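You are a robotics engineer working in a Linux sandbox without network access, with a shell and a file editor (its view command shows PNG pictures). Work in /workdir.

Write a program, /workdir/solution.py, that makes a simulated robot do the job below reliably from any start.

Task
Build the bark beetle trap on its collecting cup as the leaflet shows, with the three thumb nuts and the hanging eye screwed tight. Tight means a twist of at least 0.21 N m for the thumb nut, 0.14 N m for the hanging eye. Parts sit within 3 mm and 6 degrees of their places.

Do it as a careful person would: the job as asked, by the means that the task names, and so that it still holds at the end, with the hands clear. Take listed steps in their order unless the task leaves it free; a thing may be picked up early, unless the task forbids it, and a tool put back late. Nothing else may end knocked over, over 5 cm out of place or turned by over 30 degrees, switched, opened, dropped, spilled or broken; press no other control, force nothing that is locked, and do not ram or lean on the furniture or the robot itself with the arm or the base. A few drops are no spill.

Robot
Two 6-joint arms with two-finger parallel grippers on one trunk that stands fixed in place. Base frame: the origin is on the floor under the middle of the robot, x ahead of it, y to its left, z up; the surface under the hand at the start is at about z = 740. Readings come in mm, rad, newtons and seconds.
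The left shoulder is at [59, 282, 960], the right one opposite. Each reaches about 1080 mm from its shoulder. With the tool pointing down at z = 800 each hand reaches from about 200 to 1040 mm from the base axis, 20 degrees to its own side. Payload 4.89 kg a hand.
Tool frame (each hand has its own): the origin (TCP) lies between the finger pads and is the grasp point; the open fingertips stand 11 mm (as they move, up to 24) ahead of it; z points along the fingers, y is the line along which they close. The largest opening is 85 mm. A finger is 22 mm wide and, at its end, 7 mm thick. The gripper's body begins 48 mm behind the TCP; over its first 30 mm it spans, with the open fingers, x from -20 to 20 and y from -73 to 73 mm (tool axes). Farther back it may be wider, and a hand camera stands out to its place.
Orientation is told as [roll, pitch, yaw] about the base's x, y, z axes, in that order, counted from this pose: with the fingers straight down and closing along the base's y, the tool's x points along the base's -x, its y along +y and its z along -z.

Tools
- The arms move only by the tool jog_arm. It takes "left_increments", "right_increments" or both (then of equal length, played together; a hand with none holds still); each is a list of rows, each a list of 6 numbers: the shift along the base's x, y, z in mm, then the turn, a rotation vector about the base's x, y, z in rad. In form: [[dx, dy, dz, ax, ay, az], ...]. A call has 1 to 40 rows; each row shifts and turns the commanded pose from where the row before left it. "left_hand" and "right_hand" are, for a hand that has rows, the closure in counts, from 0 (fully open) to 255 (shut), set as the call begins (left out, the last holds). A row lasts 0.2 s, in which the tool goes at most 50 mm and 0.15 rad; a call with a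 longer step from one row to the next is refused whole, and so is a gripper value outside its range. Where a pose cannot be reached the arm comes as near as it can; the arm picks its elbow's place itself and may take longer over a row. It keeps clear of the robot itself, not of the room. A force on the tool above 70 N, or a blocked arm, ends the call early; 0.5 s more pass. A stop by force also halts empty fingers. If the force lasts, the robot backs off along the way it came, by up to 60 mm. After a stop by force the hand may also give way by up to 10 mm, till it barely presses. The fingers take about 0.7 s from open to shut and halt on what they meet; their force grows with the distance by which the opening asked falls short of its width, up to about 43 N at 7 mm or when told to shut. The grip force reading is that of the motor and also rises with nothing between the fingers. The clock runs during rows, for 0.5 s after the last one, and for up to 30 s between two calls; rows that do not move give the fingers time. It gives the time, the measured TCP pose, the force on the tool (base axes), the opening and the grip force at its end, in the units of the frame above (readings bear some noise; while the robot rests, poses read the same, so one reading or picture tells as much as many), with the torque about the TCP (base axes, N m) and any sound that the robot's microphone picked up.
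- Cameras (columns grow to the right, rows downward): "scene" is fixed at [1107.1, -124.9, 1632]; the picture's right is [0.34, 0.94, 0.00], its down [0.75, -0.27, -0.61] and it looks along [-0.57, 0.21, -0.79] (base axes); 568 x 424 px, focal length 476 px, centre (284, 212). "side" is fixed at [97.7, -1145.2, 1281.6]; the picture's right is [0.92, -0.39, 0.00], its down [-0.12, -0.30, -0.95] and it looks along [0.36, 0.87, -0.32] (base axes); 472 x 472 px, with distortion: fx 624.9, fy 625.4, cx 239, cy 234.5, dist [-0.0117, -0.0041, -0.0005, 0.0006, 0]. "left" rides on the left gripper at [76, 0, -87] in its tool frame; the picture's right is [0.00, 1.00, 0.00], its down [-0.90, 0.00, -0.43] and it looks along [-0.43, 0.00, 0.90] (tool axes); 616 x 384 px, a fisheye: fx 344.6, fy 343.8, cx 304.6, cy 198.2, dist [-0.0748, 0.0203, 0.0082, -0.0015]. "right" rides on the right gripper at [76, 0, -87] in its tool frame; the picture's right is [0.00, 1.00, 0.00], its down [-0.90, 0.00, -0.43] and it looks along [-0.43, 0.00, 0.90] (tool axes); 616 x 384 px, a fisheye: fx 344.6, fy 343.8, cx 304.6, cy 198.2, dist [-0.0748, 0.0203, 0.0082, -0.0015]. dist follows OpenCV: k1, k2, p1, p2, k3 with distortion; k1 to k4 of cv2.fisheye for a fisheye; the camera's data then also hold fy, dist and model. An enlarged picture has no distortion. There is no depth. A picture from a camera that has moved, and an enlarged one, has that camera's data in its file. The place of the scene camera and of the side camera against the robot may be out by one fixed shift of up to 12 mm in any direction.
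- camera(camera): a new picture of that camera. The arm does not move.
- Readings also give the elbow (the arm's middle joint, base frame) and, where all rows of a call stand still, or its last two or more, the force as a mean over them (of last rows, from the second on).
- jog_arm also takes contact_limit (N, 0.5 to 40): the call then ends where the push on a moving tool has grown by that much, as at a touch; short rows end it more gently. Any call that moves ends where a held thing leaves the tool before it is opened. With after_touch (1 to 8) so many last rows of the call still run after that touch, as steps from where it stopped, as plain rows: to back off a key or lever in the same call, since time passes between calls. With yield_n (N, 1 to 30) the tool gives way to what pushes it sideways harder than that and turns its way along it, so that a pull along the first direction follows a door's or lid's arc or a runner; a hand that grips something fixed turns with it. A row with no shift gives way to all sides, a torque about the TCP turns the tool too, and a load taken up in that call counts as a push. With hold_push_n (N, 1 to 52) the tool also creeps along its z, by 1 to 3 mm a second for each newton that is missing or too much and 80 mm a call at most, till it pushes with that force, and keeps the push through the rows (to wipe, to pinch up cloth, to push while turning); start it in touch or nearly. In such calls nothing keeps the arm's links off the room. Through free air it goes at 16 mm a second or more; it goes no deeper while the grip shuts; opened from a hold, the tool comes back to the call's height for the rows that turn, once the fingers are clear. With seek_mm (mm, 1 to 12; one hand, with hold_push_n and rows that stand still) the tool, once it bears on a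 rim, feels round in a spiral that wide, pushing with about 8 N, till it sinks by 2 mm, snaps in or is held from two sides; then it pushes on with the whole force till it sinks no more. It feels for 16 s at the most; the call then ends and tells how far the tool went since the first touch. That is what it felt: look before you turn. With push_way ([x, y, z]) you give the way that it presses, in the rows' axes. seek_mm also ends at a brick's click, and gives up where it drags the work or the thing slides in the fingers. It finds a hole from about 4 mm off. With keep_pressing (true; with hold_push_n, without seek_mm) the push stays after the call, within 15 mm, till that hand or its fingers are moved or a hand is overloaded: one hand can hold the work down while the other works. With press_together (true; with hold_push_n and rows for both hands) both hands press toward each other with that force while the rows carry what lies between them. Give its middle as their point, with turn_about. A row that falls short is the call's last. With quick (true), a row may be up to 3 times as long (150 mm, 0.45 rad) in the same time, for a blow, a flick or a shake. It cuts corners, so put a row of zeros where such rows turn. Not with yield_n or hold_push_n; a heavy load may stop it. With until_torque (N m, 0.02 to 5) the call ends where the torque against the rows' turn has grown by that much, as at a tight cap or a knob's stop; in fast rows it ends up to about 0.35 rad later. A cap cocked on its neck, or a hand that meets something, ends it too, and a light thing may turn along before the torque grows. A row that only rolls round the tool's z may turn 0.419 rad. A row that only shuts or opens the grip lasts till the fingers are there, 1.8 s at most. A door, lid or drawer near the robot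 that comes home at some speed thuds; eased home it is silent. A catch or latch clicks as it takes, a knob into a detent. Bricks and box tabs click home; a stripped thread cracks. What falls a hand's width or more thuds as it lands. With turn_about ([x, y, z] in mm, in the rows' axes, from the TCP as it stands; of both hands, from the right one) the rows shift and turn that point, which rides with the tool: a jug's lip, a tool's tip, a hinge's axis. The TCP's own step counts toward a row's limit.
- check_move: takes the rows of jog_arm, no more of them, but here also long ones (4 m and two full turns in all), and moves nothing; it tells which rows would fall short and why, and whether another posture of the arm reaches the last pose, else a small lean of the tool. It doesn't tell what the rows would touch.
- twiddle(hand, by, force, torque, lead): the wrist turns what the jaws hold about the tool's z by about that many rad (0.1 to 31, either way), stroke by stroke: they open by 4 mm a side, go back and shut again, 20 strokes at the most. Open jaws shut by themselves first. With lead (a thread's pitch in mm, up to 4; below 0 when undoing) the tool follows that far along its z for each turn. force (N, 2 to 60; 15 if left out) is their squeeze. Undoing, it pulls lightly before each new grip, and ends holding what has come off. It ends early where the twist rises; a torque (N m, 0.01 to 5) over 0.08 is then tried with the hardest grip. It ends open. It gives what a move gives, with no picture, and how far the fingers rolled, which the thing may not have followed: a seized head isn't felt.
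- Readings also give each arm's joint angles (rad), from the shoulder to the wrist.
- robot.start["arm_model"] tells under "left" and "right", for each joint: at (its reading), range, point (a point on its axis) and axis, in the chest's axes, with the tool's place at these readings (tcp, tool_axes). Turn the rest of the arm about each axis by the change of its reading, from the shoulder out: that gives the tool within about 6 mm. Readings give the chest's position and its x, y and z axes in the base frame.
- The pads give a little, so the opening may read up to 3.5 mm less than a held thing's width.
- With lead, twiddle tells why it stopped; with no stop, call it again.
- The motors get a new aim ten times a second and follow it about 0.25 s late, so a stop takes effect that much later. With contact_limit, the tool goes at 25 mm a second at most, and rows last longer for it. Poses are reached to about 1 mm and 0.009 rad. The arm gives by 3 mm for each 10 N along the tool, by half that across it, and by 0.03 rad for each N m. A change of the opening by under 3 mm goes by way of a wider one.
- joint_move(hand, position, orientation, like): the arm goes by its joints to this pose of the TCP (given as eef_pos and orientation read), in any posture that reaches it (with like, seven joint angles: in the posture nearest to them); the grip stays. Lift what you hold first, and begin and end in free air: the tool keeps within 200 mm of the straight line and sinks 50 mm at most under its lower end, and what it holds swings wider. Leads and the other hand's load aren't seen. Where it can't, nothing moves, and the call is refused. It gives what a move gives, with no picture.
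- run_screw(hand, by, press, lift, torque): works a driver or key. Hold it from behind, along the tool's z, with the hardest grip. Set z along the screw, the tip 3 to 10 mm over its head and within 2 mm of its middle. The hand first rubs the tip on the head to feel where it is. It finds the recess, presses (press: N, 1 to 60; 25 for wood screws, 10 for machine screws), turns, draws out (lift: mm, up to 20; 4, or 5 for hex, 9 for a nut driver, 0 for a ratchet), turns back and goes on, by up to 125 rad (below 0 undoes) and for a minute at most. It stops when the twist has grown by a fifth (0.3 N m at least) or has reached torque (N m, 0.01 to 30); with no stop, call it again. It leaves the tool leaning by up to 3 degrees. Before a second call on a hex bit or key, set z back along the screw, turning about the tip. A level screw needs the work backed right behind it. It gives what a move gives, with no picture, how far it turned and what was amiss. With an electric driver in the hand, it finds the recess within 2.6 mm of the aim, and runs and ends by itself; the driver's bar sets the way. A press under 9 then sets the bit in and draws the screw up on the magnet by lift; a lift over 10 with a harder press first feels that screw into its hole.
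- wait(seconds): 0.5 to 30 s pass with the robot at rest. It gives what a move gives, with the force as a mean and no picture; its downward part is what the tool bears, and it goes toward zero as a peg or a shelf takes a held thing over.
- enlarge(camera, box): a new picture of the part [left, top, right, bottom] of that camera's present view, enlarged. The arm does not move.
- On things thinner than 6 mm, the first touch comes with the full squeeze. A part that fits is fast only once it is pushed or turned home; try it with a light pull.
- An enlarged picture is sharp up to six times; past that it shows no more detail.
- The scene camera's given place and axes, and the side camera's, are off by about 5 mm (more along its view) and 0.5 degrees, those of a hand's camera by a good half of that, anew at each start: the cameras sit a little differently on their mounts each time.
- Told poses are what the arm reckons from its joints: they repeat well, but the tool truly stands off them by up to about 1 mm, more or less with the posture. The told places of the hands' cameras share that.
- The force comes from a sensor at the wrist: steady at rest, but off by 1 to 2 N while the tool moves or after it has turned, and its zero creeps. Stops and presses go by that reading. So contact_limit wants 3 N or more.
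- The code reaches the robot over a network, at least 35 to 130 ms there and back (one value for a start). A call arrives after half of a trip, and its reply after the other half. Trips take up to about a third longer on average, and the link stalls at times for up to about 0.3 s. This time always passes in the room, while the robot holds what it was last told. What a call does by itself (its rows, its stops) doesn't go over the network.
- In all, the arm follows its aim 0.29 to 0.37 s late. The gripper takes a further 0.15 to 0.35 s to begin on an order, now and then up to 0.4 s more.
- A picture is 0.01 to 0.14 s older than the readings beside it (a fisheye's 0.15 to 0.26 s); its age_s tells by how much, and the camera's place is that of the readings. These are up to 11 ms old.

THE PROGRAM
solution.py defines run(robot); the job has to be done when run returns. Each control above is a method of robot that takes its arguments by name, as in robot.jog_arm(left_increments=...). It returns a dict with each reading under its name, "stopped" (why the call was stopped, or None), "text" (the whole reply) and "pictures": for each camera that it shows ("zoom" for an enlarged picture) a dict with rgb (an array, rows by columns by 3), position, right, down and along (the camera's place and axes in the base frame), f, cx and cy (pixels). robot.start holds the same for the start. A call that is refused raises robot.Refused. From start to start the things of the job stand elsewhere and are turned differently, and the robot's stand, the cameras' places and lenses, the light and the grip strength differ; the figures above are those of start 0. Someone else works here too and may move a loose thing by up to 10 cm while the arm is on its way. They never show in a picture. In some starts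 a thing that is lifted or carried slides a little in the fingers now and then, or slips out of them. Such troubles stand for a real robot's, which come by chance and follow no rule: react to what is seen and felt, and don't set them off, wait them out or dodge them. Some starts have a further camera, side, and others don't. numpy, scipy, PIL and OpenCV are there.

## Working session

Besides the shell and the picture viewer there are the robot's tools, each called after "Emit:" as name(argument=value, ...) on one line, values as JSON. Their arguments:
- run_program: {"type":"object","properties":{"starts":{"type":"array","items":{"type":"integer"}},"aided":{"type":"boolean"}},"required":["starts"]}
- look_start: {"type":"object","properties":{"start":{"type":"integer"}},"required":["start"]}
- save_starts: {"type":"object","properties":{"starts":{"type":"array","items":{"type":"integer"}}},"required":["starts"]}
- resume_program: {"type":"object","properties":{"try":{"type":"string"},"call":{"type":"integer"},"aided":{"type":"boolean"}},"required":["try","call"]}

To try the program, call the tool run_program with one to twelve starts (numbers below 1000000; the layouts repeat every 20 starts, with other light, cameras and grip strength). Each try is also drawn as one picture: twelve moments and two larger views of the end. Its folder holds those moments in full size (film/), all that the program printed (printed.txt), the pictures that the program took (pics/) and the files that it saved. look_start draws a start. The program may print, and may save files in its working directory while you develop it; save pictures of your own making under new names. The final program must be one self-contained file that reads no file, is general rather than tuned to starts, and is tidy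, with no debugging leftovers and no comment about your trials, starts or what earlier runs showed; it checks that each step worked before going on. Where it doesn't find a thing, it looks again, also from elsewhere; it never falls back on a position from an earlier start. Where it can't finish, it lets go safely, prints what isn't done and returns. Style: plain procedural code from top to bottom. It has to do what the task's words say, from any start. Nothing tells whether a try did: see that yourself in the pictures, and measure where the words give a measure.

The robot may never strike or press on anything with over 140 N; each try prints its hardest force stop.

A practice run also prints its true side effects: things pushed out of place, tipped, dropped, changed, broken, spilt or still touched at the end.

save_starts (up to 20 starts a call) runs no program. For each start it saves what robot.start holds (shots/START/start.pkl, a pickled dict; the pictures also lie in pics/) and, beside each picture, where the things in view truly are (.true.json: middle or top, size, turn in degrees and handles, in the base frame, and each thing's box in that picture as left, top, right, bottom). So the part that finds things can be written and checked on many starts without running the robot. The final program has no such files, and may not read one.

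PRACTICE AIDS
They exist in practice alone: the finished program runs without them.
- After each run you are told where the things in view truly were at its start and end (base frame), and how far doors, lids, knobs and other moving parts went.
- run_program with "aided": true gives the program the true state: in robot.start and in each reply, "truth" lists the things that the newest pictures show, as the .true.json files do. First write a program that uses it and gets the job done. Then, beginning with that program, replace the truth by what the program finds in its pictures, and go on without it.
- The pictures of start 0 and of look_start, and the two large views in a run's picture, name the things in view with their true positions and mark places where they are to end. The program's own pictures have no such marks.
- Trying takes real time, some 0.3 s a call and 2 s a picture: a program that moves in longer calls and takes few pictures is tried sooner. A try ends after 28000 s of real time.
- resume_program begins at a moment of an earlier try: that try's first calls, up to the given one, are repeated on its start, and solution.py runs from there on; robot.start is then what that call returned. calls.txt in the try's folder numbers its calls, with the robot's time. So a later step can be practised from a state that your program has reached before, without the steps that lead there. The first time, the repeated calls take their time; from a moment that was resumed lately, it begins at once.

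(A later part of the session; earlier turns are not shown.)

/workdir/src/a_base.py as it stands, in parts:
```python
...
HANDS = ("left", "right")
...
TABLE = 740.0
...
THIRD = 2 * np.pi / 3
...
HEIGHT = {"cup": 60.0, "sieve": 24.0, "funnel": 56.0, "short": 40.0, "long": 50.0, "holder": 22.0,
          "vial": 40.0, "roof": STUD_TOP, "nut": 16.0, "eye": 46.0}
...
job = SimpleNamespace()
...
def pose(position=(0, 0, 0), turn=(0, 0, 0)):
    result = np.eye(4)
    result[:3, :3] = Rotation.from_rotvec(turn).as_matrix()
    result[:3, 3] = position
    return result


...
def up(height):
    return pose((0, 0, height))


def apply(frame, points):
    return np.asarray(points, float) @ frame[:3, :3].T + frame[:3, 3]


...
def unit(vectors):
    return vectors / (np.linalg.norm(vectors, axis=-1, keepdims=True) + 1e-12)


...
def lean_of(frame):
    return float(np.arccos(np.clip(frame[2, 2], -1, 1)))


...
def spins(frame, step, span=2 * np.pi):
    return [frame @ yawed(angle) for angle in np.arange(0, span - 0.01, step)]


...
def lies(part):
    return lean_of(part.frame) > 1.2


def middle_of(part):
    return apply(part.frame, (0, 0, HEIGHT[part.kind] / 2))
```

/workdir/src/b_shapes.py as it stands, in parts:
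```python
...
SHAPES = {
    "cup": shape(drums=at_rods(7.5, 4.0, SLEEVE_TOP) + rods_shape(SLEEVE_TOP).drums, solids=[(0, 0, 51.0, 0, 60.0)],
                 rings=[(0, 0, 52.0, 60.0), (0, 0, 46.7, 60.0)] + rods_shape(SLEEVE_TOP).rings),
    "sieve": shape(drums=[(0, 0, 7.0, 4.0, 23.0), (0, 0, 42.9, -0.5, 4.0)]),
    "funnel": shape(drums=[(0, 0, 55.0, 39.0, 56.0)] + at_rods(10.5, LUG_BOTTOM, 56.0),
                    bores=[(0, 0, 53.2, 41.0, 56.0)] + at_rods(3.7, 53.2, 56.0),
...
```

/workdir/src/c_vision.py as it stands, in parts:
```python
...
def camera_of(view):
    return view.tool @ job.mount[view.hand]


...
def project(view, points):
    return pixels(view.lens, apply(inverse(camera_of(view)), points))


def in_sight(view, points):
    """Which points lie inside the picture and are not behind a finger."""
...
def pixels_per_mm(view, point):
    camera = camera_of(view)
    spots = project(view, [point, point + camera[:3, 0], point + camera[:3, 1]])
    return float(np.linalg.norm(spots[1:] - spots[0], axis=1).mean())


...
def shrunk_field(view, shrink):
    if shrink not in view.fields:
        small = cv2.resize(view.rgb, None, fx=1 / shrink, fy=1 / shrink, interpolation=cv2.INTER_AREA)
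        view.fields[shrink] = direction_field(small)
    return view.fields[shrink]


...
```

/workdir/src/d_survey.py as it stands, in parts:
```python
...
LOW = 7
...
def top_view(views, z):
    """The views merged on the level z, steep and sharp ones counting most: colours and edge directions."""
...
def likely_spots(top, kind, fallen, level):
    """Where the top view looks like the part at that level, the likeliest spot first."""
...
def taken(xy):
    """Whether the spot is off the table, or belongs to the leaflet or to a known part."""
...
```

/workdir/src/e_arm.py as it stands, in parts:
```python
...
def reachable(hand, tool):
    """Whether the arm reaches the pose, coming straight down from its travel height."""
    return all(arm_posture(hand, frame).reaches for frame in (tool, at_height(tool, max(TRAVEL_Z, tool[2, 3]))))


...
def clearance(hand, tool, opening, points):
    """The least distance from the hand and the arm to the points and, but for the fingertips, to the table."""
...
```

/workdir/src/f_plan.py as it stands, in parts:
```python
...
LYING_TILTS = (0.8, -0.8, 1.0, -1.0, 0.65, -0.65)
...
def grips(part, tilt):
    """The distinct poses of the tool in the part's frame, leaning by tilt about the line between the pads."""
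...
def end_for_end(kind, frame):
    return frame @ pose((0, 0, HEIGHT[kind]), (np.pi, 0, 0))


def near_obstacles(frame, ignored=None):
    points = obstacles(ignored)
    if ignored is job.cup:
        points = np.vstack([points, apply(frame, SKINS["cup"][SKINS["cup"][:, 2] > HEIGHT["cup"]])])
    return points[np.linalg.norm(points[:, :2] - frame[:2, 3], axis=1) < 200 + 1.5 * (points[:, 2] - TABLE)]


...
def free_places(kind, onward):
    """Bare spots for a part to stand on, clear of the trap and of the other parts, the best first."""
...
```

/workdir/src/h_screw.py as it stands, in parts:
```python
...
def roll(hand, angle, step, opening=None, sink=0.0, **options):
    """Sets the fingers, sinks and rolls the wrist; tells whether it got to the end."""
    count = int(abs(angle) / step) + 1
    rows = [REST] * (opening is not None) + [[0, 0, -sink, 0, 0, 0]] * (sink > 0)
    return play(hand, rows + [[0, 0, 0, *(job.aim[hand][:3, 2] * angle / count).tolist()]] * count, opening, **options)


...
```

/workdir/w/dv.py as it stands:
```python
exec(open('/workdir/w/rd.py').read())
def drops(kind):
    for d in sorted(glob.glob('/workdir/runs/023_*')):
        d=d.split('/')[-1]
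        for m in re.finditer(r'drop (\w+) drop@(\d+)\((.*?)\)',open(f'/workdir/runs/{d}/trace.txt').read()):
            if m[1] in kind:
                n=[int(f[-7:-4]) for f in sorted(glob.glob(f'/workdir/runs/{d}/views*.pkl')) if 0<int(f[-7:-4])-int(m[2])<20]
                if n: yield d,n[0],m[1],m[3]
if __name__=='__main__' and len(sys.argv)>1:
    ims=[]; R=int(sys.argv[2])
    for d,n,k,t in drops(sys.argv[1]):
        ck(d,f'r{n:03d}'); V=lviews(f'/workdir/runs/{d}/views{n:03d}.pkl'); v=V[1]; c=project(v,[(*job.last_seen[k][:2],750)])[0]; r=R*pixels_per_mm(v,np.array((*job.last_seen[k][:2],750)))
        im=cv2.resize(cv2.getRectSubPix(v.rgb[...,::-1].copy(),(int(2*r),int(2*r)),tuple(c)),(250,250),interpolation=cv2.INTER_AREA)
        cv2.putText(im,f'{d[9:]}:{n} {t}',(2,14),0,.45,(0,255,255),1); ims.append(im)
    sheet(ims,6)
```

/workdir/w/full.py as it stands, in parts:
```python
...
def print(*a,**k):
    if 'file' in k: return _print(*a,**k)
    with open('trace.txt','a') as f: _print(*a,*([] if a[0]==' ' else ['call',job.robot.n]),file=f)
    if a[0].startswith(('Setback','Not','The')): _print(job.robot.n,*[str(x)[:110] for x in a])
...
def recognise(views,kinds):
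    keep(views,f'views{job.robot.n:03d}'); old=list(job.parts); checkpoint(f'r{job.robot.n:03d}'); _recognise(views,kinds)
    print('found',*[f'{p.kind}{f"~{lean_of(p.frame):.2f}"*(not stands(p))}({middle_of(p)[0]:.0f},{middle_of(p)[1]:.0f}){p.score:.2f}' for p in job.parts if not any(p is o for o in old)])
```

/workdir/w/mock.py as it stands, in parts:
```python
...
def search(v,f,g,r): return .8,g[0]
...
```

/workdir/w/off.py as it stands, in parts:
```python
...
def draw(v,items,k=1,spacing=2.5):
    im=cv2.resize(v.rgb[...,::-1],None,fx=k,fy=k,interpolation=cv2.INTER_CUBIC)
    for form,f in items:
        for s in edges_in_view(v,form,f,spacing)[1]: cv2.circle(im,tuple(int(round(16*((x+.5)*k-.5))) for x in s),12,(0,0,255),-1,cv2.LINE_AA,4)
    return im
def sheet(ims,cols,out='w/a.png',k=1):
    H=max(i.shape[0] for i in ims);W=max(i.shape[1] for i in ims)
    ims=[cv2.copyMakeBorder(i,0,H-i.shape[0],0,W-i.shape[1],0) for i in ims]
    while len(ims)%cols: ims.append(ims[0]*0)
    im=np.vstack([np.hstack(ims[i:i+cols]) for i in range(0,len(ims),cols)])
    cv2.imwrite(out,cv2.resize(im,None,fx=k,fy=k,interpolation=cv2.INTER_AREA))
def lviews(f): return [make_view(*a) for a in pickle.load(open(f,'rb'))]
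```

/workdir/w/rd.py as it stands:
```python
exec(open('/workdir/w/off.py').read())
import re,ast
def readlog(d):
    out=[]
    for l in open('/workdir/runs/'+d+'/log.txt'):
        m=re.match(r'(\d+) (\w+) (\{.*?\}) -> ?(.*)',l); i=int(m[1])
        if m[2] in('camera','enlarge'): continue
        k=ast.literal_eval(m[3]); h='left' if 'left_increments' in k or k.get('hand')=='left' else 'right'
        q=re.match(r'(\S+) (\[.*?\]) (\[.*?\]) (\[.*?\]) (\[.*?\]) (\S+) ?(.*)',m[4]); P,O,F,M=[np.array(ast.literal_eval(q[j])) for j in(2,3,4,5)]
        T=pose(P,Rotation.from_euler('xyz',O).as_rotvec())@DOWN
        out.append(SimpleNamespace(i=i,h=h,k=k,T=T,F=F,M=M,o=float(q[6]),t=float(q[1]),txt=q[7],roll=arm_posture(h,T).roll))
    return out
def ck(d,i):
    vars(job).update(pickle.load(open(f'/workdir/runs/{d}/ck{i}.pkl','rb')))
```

View /workdir/w/a.png

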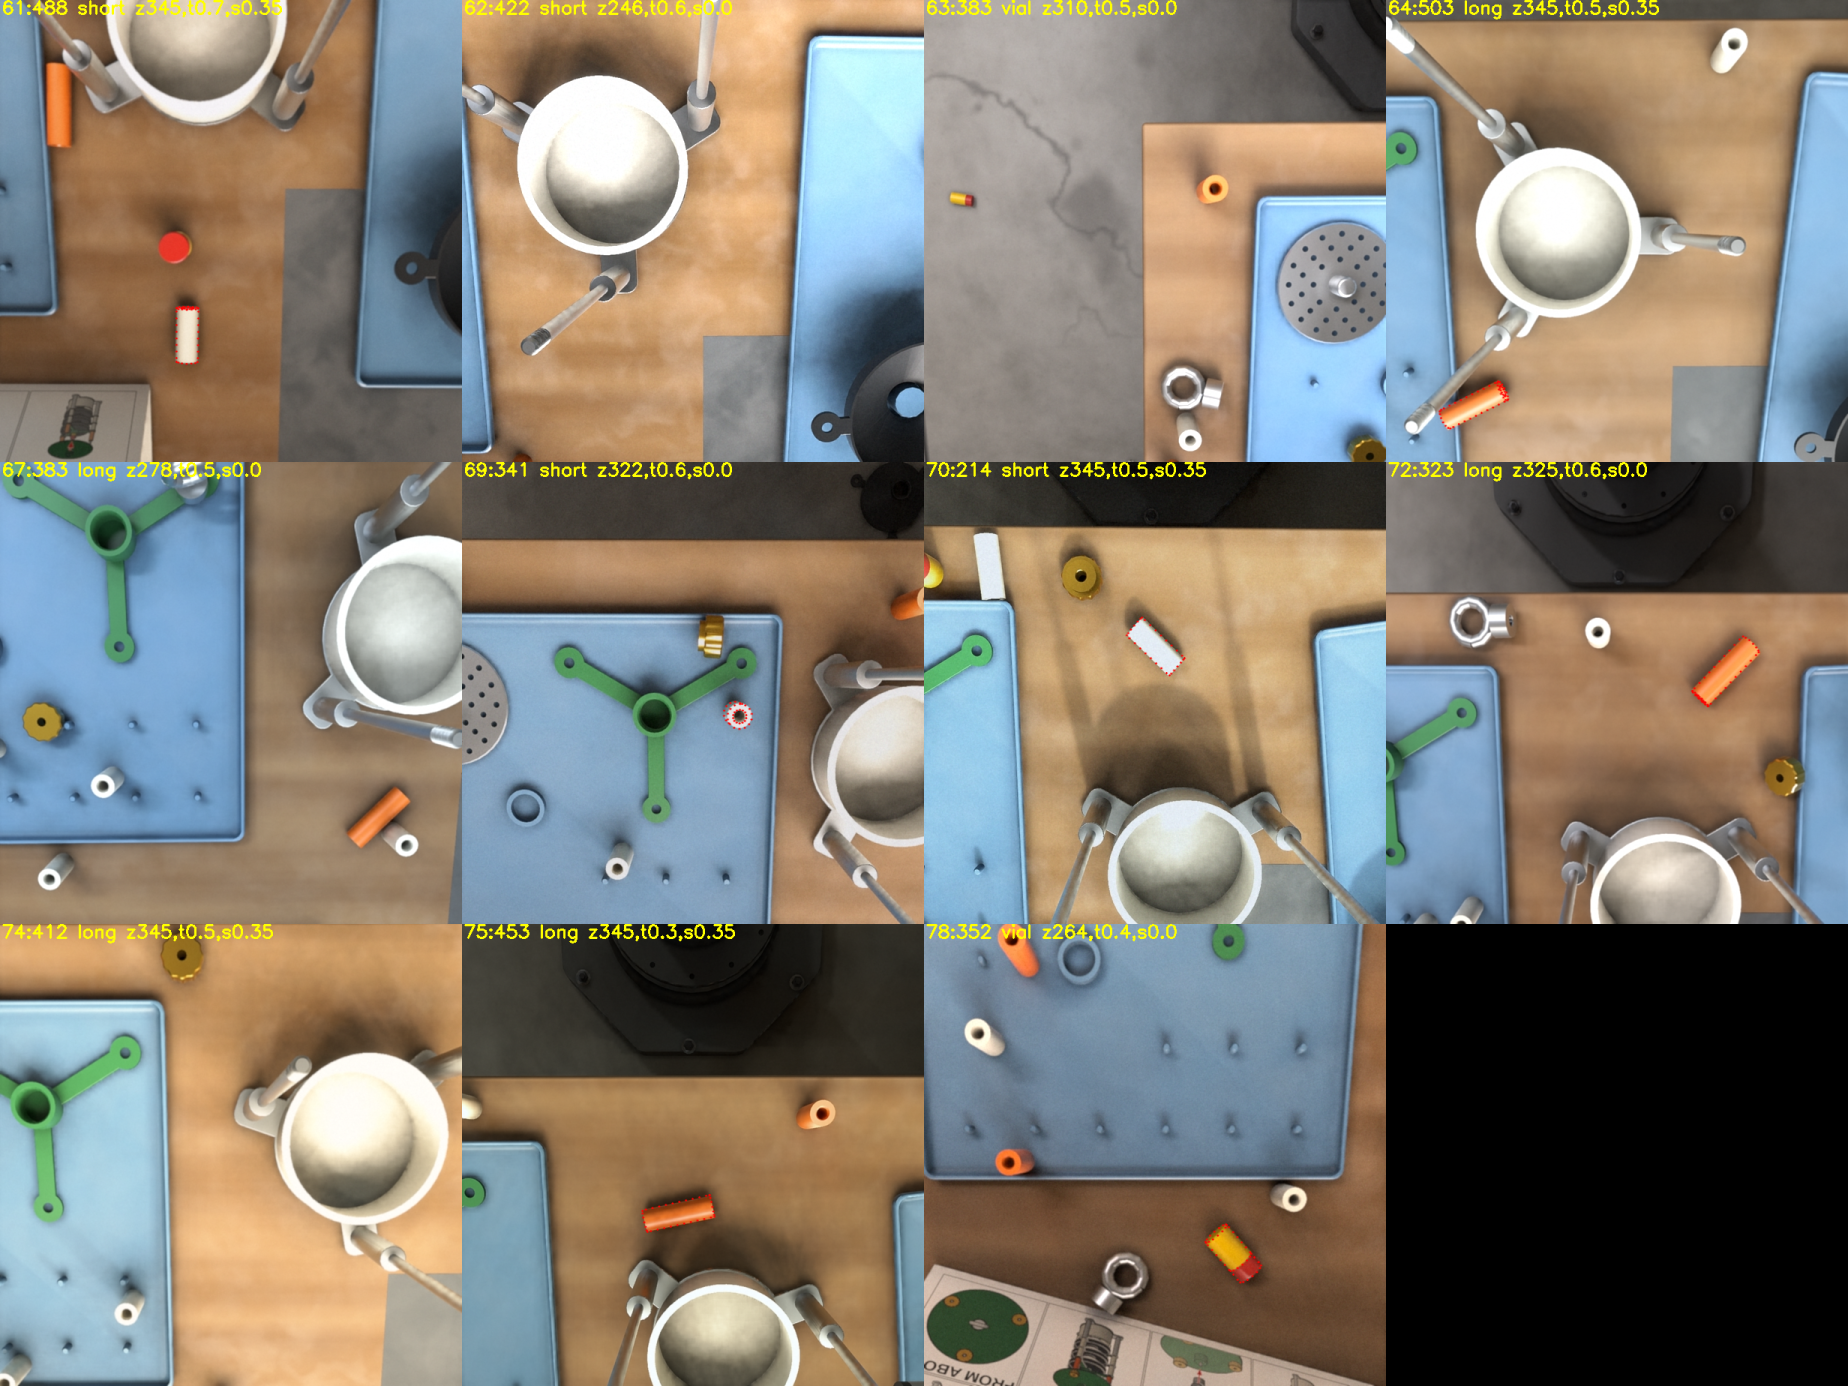

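```bash
cd /workdir; cp -r src src_023; cat > w/t1.py <<'E'
exec(open('/workdir/w/dv.py').read().split("if __name__")[0])
out=[]
for d,n,k,t in drops(('short','long','vial')):
    ck(d,f'r{n:03d}'); V=lviews(f'/workdir/runs/{d}/views{n:03d}.pkl'); old=list(job.parts)
    recognise(V,[k]); new=[p for p in job.parts if not any(p is o for o in old)]
    if not new or not lies(new[0]): continue
    p=new[0]; pickle.dump(dict(vars(job)),open(f'/tmp/ly_{d[9:]}.pkl','wb'))
    pts=near_obstacles(p.frame,p); print(d,k,middle_of(p),p.frame[:3,2],'cup',job.cup.frame[:2,3],len(free_places(k,job.cup.frame)))
    for tilt in LYING_TILTS+(1.27,-1.27,1.57,-1.57):
        s=''
        for h in HANDS:
            g=grips(p,tilt)[0]
            for f in [x for f in spins(p.frame,np.pi) for x in (f,end_for_end(k,f))]:
                T=f@g
                if T[2,2]<-.5: s+=f' {h[0]}{int(reachable(h,T))}:{clearance(h,T,28,pts):5.1f}'
        print('  ',tilt,s)
E
python3 w/t1.py
```

```text
023_start61 short [739.44 -11.24 748.  ] [-1.    0.02  0.  ] cup [541.79  -0.22] 15
   0.8  l1:-21.0 l0:-13.4 r1:  0.0 r0:-47.7
   -0.8  l1:-21.0 l0:-13.4 r1:  0.0 r0:-47.7
   1.0  l1: -4.8 l0:-25.7 r1: -9.9 r0:-25.8
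   -1.0  l1: -4.8 l0:-25.7 r1: -9.9 r0:-25.8
   0.65  l1:-32.4 l0:-21.1 r1:-21.1 r0:-48.2
   -0.65  l1:-32.4 l0: -9.0 r1: -9.0 r0:-48.2
   1.27  l1:-41.9 l0:  9.1 r1:-37.2 r0:  9.1
   -1.27  l1:-41.9 l0:  5.1 r1:-37.2 r0:  5.1
   1.57  l1: 21.7 l1:  5.0 r1: 24.3 r1:  5.0
   -1.57  l1:  4.7 l1: 12.8 r1:  4.7 r1: 18.5
023_start62 short [758.84 -95.63 752.  ] [0.89 0.46 0.  ] cup [669.34  47.19] 15
   0.8  l0:  0.0 l1:-26.0 r0:  0.0 r1:  0.0
   -0.8  l0:  9.6 l1:-26.0 r0:  9.6 r0:  0.0
   1.0  l0:  0.0 l1:-48.7 r0:  0.0 r1:  0.8
   -1.0  l0:  8.0 l1:-48.7 r0:  8.0 r0:  0.8
   0.65  l0:-17.1 l1:-17.1 r0:-17.1 r1:-17.1
   -0.65  l0:  0.0 l1: -9.6 r0:  0.0 r0: -9.4
   1.27  l0: -8.2 l1:-38.3 r0:  6.2 r1:  2.8
   -1.27  l0: -8.2 l1:-38.3 r0:  6.2 r0:  2.8
   1.57  l0:-35.4 l0:-31.9 r0:  4.6 r1:  6.0
   -1.57  l0:-35.4 l0:-31.9 r1:  4.6 r0:  6.0
023_start64 long [813.7  -41.19 748.  ] [-0.45  0.89  0.  ] cup [686.52  28.17] 15
   0.8  l1:-10.0 l0:-28.6 r0:-42.4 r0:  0.0
   -0.8  l1:-10.0 l0:-28.6 r0:-42.4 r0:  0.0
   1.0  l1:-38.3 l0:-32.1 r0: -9.6 r0:  0.0
   -1.0  l1:-38.3 l0:-32.1 r0: -9.6 r0:  0.0
   0.65  l1:-21.1 l0:-39.5 r0:-23.3 r0:-21.1
   -0.65  l1:  0.0 l0:-39.5 r0:-23.3 r0:  0.0
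   1.27  l1:-37.5 l0:-30.9 r0:-24.8 r0:  0.0
   -1.27  l1:-37.5 l0:-30.9 r0:-24.8 r0:  0.0
   1.57  l0:-24.2 l0:-24.5 r0:  0.0 r0:  0.0
   -1.57  l0:-24.2 l0:-24.5 r0:  0.0 r0:  0.0
023_start70 short [475.    -6.98 748.  ] [0.67 0.74 0.  ] cup [626.36  13.27] 15
   0.8  l1:  0.0 l1:  0.0 r0:-21.0 r1:  0.0
   -0.8  l1:  0.0 l1:  0.0 r1:-21.0 r1:  0.0
   1.0  l1:-21.7 l1:  0.0 r0:-34.5 r1:  0.0
   -1.0  l1:-21.7 l1:  0.0 r1:-34.5 r1:  0.0
   0.65  l1:-21.1 l1:-21.1 r0:-40.7 r1:-21.1
   -0.65  l1:  0.0 l1:  0.0 r1:-40.7 r1:-12.6
   1.27  l1:  0.0 l1:  0.0 r1:  0.0 r1:  0.0
   -1.27  l1:  0.0 l1:  0.0 r1:  0.0 r1:  0.0
   1.57  l1:  0.0 l1:  0.0 r1:  0.0 r1:  0.0
   -1.57  l1:  0.0 l1:  0.0 r1:  0.0 r1:  0.0
023_start72 long [399.99  56.62 748.  ] [-0.74  0.68  0.  ] cup [557.79  13.77] 15
   0.8  l1:  0.1 l0:-36.7 r1:  0.1 r1:-20.5
   -0.8  l0: 11.2 l1:-36.7 r1: 11.2 r1:-20.5
   1.0  l1: 18.8 l0:-35.3 r1: 18.8 r1:-33.1
   -1.0  l0: 18.8 l1:-35.3 r1: 18.8 r1:-33.1
   0.65  l1:-21.1 l0:-38.5 r1:-21.1 r1:-21.1
   -0.65  l0:-11.8 l1:-38.5 r1:  5.1 r1:  0.0
   1.27  l1: 27.6 l0: 20.9 r1: 27.6 r1: 20.9
   -1.27  l0: 27.6 l1: 22.2 r1: 27.6 r1: 22.2
   1.57  l1: 31.2 l0: 27.8 r1: 31.2 r1: 27.8
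   -1.57  l0: 31.2 l1: 27.8 r1: 31.2 r1: 27.8
023_start74 long [ 850.29 -282.52  748.  ] [0.13 0.99 0.  ] cup [638.3   73.09] 15
   0.8  l0:-25.5 l0:  0.0 r0:  0.0 r1:  0.0
   -0.8  l0:-25.5 l0:  0.0 r0:  0.0 r1:  0.0
   1.0  l0:-50.5 l0:  0.0 r0:  0.0 r1:  0.0
   -1.0  l0:-50.5 l0:  0.0 r0:  0.0 r1:  0.0
   0.65  l0:-21.1 l0:-21.1 r0:-21.1 r1:-21.1
   -0.65  l0: -5.5 l0:  0.0 r0:  0.0 r1:  0.0
   1.27  l0:-33.6 l0:-30.4 r1:  0.0 r1:  0.0
   -1.27  l0:-33.6 l0:-30.4 r1:  0.0 r1:  0.0
   1.57  l0:-34.9 l0:-32.4 r1:  0.0 r1:  0.0
   -1.57  l0:-34.9 l0:-32.4 r1:  0.0 r1:  0.0
023_start75 long [440.87 -13.91 748.  ] [-0.23  0.97  0.  ] cup [534.67  16.92] 15
   0.8  l1:  0.0 l1:-28.9 r1:  0.0 r1:  0.0
   -0.8  l1:  0.0 l1:-28.9 r1:  0.0 r1:  0.0
   1.0  l1:  0.0 l1:-23.3 r1: -2.9 r1:  0.0
   -1.0  l1:  0.0 l1:-23.3 r1: -2.9 r1:  0.0
   0.65  l1:-21.1 l1:-28.5 r1:-21.1 r1:-21.1
   -0.65  l1:  0.0 l1:-28.5 r1:  0.0 r1:  0.0
   1.27  l1:  0.0 l1:-12.9 r1:  0.0 r1:  0.0
   -1.27  l1:  0.0 l1:-12.9 r1:  0.0 r1:  0.0
   1.57  l1:  1.4 l1:  1.4 r1:  1.4 r1:  1.4
   -1.57  l1:  1.4 l1:  1.4 r1:  1.4 r1:  1.4
023_start78 vial [ 729.48 -130.53  750.  ] [0.75 0.66 0.  ] cup [644.58  58.55] 15
   0.8  l0: -4.3 l1:  2.0 r0: -3.3 r1:  2.0
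   -0.8  l0: -4.3 l1: 12.5 r0: -3.3 r1: 12.5
   1.0  l0:  0.0 l0: 10.6 r0:  0.0 r1: 10.6
   -1.0  l0:  0.1 l0: 10.6 r0:  3.6 r1: 10.6
   0.65  l0:-30.1 l1:-19.2 r0:-30.2 r1:-19.2
   -0.65  l0:-30.1 l1:  7.0 r0:-30.2 r1: -4.8
   1.27  l0:-10.6 l0:-36.6 r1: 14.2 r1:  9.2
   -1.27  l0:-10.6 l0:-36.6 r1: 14.2 r1:  9.2
   1.57  l0:-22.5 l0:-24.2 r1:  8.5 r1:  8.5
   -1.57  l0:-22.5 l0:-24.2 r1:  8.5 r1:  8.5
```

```bash
cd /workdir; cat > w/t2.py <<'E'
exec(open('/workdir/w/dv.py').read().split("if __name__")[0])
def tumbled_funnel(views, xy):
    angles = np.linspace(0, 2 * np.pi, 36, endpoint=False)
    circle = np.c_[np.cos(angles), np.sin(angles), 0 * angles]
    random = np.random.default_rng(0)
    trials = (*xy, TABLE + 65, 0, 0, 0) + random.uniform(-1, 1, (12000, 6)) * (35, 35, 25, 1.0, 1.0, 0)
    for grain in (6.0, 5.0, 4.0, 3.0, 2.4, 1.8, 1.4, 1.0):
        turns = Rotation.from_rotvec(-trials[:, 3:]).as_matrix()
        outward, scores = circle @ turns, 0.0
        for view in views:
            shrink = max(1, int(round(grain * pixels_per_mm(view, trials[0, :3]))))
            for drop in (0.0, 17.0):
                points = trials[:, None, :3] + 55.0 * outward - drop * turns[:, None, 2]
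                seen = (drop == 0) | (((camera_of(view)[:3, 3] - points) * outward).sum(2) > 0)
                spots = project(view, points.reshape(-1, 3)).reshape(len(trials), -1, 2)
                x, y = unit(np.roll(spots, 1, 1) - np.roll(spots, -1, 1)).transpose(2, 0, 1)
                field = cv2.remap(shrunk_field(view, shrink), np.float32((spots + 0.5) / shrink - 0.5), None, cv2.INTER_LINEAR)
                scores += (seen * (field[..., 0] * (y * y - x * x) - field[..., 1] * 2 * x * y-.3)).mean(1)
        best = trials[np.argsort(-scores)[:100]]
        trials = np.vstack([best, np.repeat(best, 20, axis=0) + grain * random.normal(size=(2000, 6)) * (0.5, 0.5, 1.2, 0.02, 0.02, 0)])
    guesses = spins(pose(best[0, :3], best[0, 3:]) @ up(-HEIGHT["funnel"]), 0.05, THIRD)
    return max((sum(search(view, SHAPES["funnel"], [guess], 2.0, 1.0)[0] for view in views)/len(views),i,guess) for i,guess in enumerate(guesses)),scores.max()/len(views)
ims=[]
for d,n,k,t in drops('funnel'):
    ck(d,f'r{n:03d}'); V=lviews(f'/workdir/runs/{d}/views{n:03d}.pkl'); t0=time.time()
    spots=[xy for xy in likely_spots(top_view(V,TABLE+30),'funnel',True,LOW) if not taken(xy)][:5]
    R=[]
    for xy in spots:
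        vs=[v for v in V if in_sight(v,np.array([(*xy,TABLE+50)])).all()]
        if vs: R.append(tumbled_funnel(vs,xy))
    b=max(R,key=lambda r:r[0][0]) if R else None
    print(d,n,[f'{r[0][0]:.2f}/{r[1]:.2f}' for r in R],b and f'{lean_of(b[0][2]):.2f}',b and apply(b[0][2],(0,0,56)),round(time.time()-t0))
    im=draw(V[0],[(SHAPES['funnel'],b[0][2])] if b else [],spacing=5)
    for i,xy in enumerate(spots): cv2.putText(im,str(i),tuple(project(V[0],[(*xy,TABLE+30)])[0].astype(int).tolist()),0,.5,(0,255,0),1)
    cv2.putText(im,f'{d[9:]}:{n}',(2,14),0,.6,(0,255,255),1); ims.append(im[:,60:560])
sheet(ims,4,k=1)
E
python3 w/t2.py
```

```text
023_start61 86 ['0.41/0.33', '0.29/0.28', '0.22/0.05', '0.43/0.49', '0.62/0.77'] 1.13 [655.87 610.4  826.78] 5
023_start62 115 ['0.56/0.54', '0.31/0.45', '0.14/-0.06', '0.59/0.67', '0.56/0.33'] 0.72 [686.47 384.57 794.33] 7
023_start62 187 ['0.51/0.17', '0.33/0.40', '0.58/0.36', '0.15/0.05', '0.15/-0.07'] 0.98 [865.12 154.09 802.69] 5
023_start63 95 ['0.31/0.42', '0.50/0.65', '0.27/-0.01', '0.11/-0.09', '0.24/0.16'] 0.95 [396.86  91.99 789.69] 7
023_start64 132 ['0.19/0.03', '0.54/0.67', '0.50/0.46', '0.38/0.33', '0.37/0.11'] 0.84 [624.27 313.6  791.82] 6
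023_start66 85 ['0.23/0.18', '0.63/0.49', '0.42/0.53', '0.20/-0.02', '0.51/0.51'] 1.27 [846.72 716.32 779.45] 6
023_start67 85 ['0.41/0.11', '0.54/0.20', '0.52/0.48', '0.32/0.03'] 0.72 [ 490.34 -300.33  830.22] 4
023_start69 99 ['0.19/-0.03', '0.52/0.52', '0.62/0.75', '0.55/0.54', '0.46/0.41'] 0.79 [723.25 361.34 787.57] 7
023_start69 119 ['0.61/0.60', '0.32/0.36', '0.18/0.03', '0.65/0.70', '0.41/0.46'] 0.79 [736.35 284.89 788.73] 7
023_start70 85 ['0.11/-0.08', '0.52/0.50', '0.54/0.57', '0.50/0.47', '0.43/0.38'] 0.81 [613.12 248.64 787.76] 7
023_start72 106 ['0.19/0.09', '0.44/0.56', '0.41/0.42', '0.42/0.36', '0.73/0.52'] 0.80 [1123.65  278.57  760.65] 6
023_start72 126 ['0.17/0.01', '0.41/0.33', '0.50/0.39', '0.55/0.46'] 0.83 [ 532.61 -365.58  781.24] 6
023_start74 98 ['0.58/0.68', '0.50/0.57', '0.14/-0.04', '0.60/0.46', '0.72/0.49'] 0.99 [746.15 -36.84 774.39] 6
023_start74 170 ['0.19/-0.03', '0.39/0.41', '0.49/0.48', '0.20/0.06', '0.52/0.40'] 0.74 [568.46 719.19 786.67] 6
023_start75 85 ['0.26/0.29', '0.62/0.58', '0.15/-0.01', '0.52/0.64', '0.10/-0.21'] 0.82 [705.35 567.77 790.31] 8
023_start78 105 ['0.21/0.22', '0.53/0.51', '0.53/0.54'] 0.86 [683.39 605.87 800.26] 3
```

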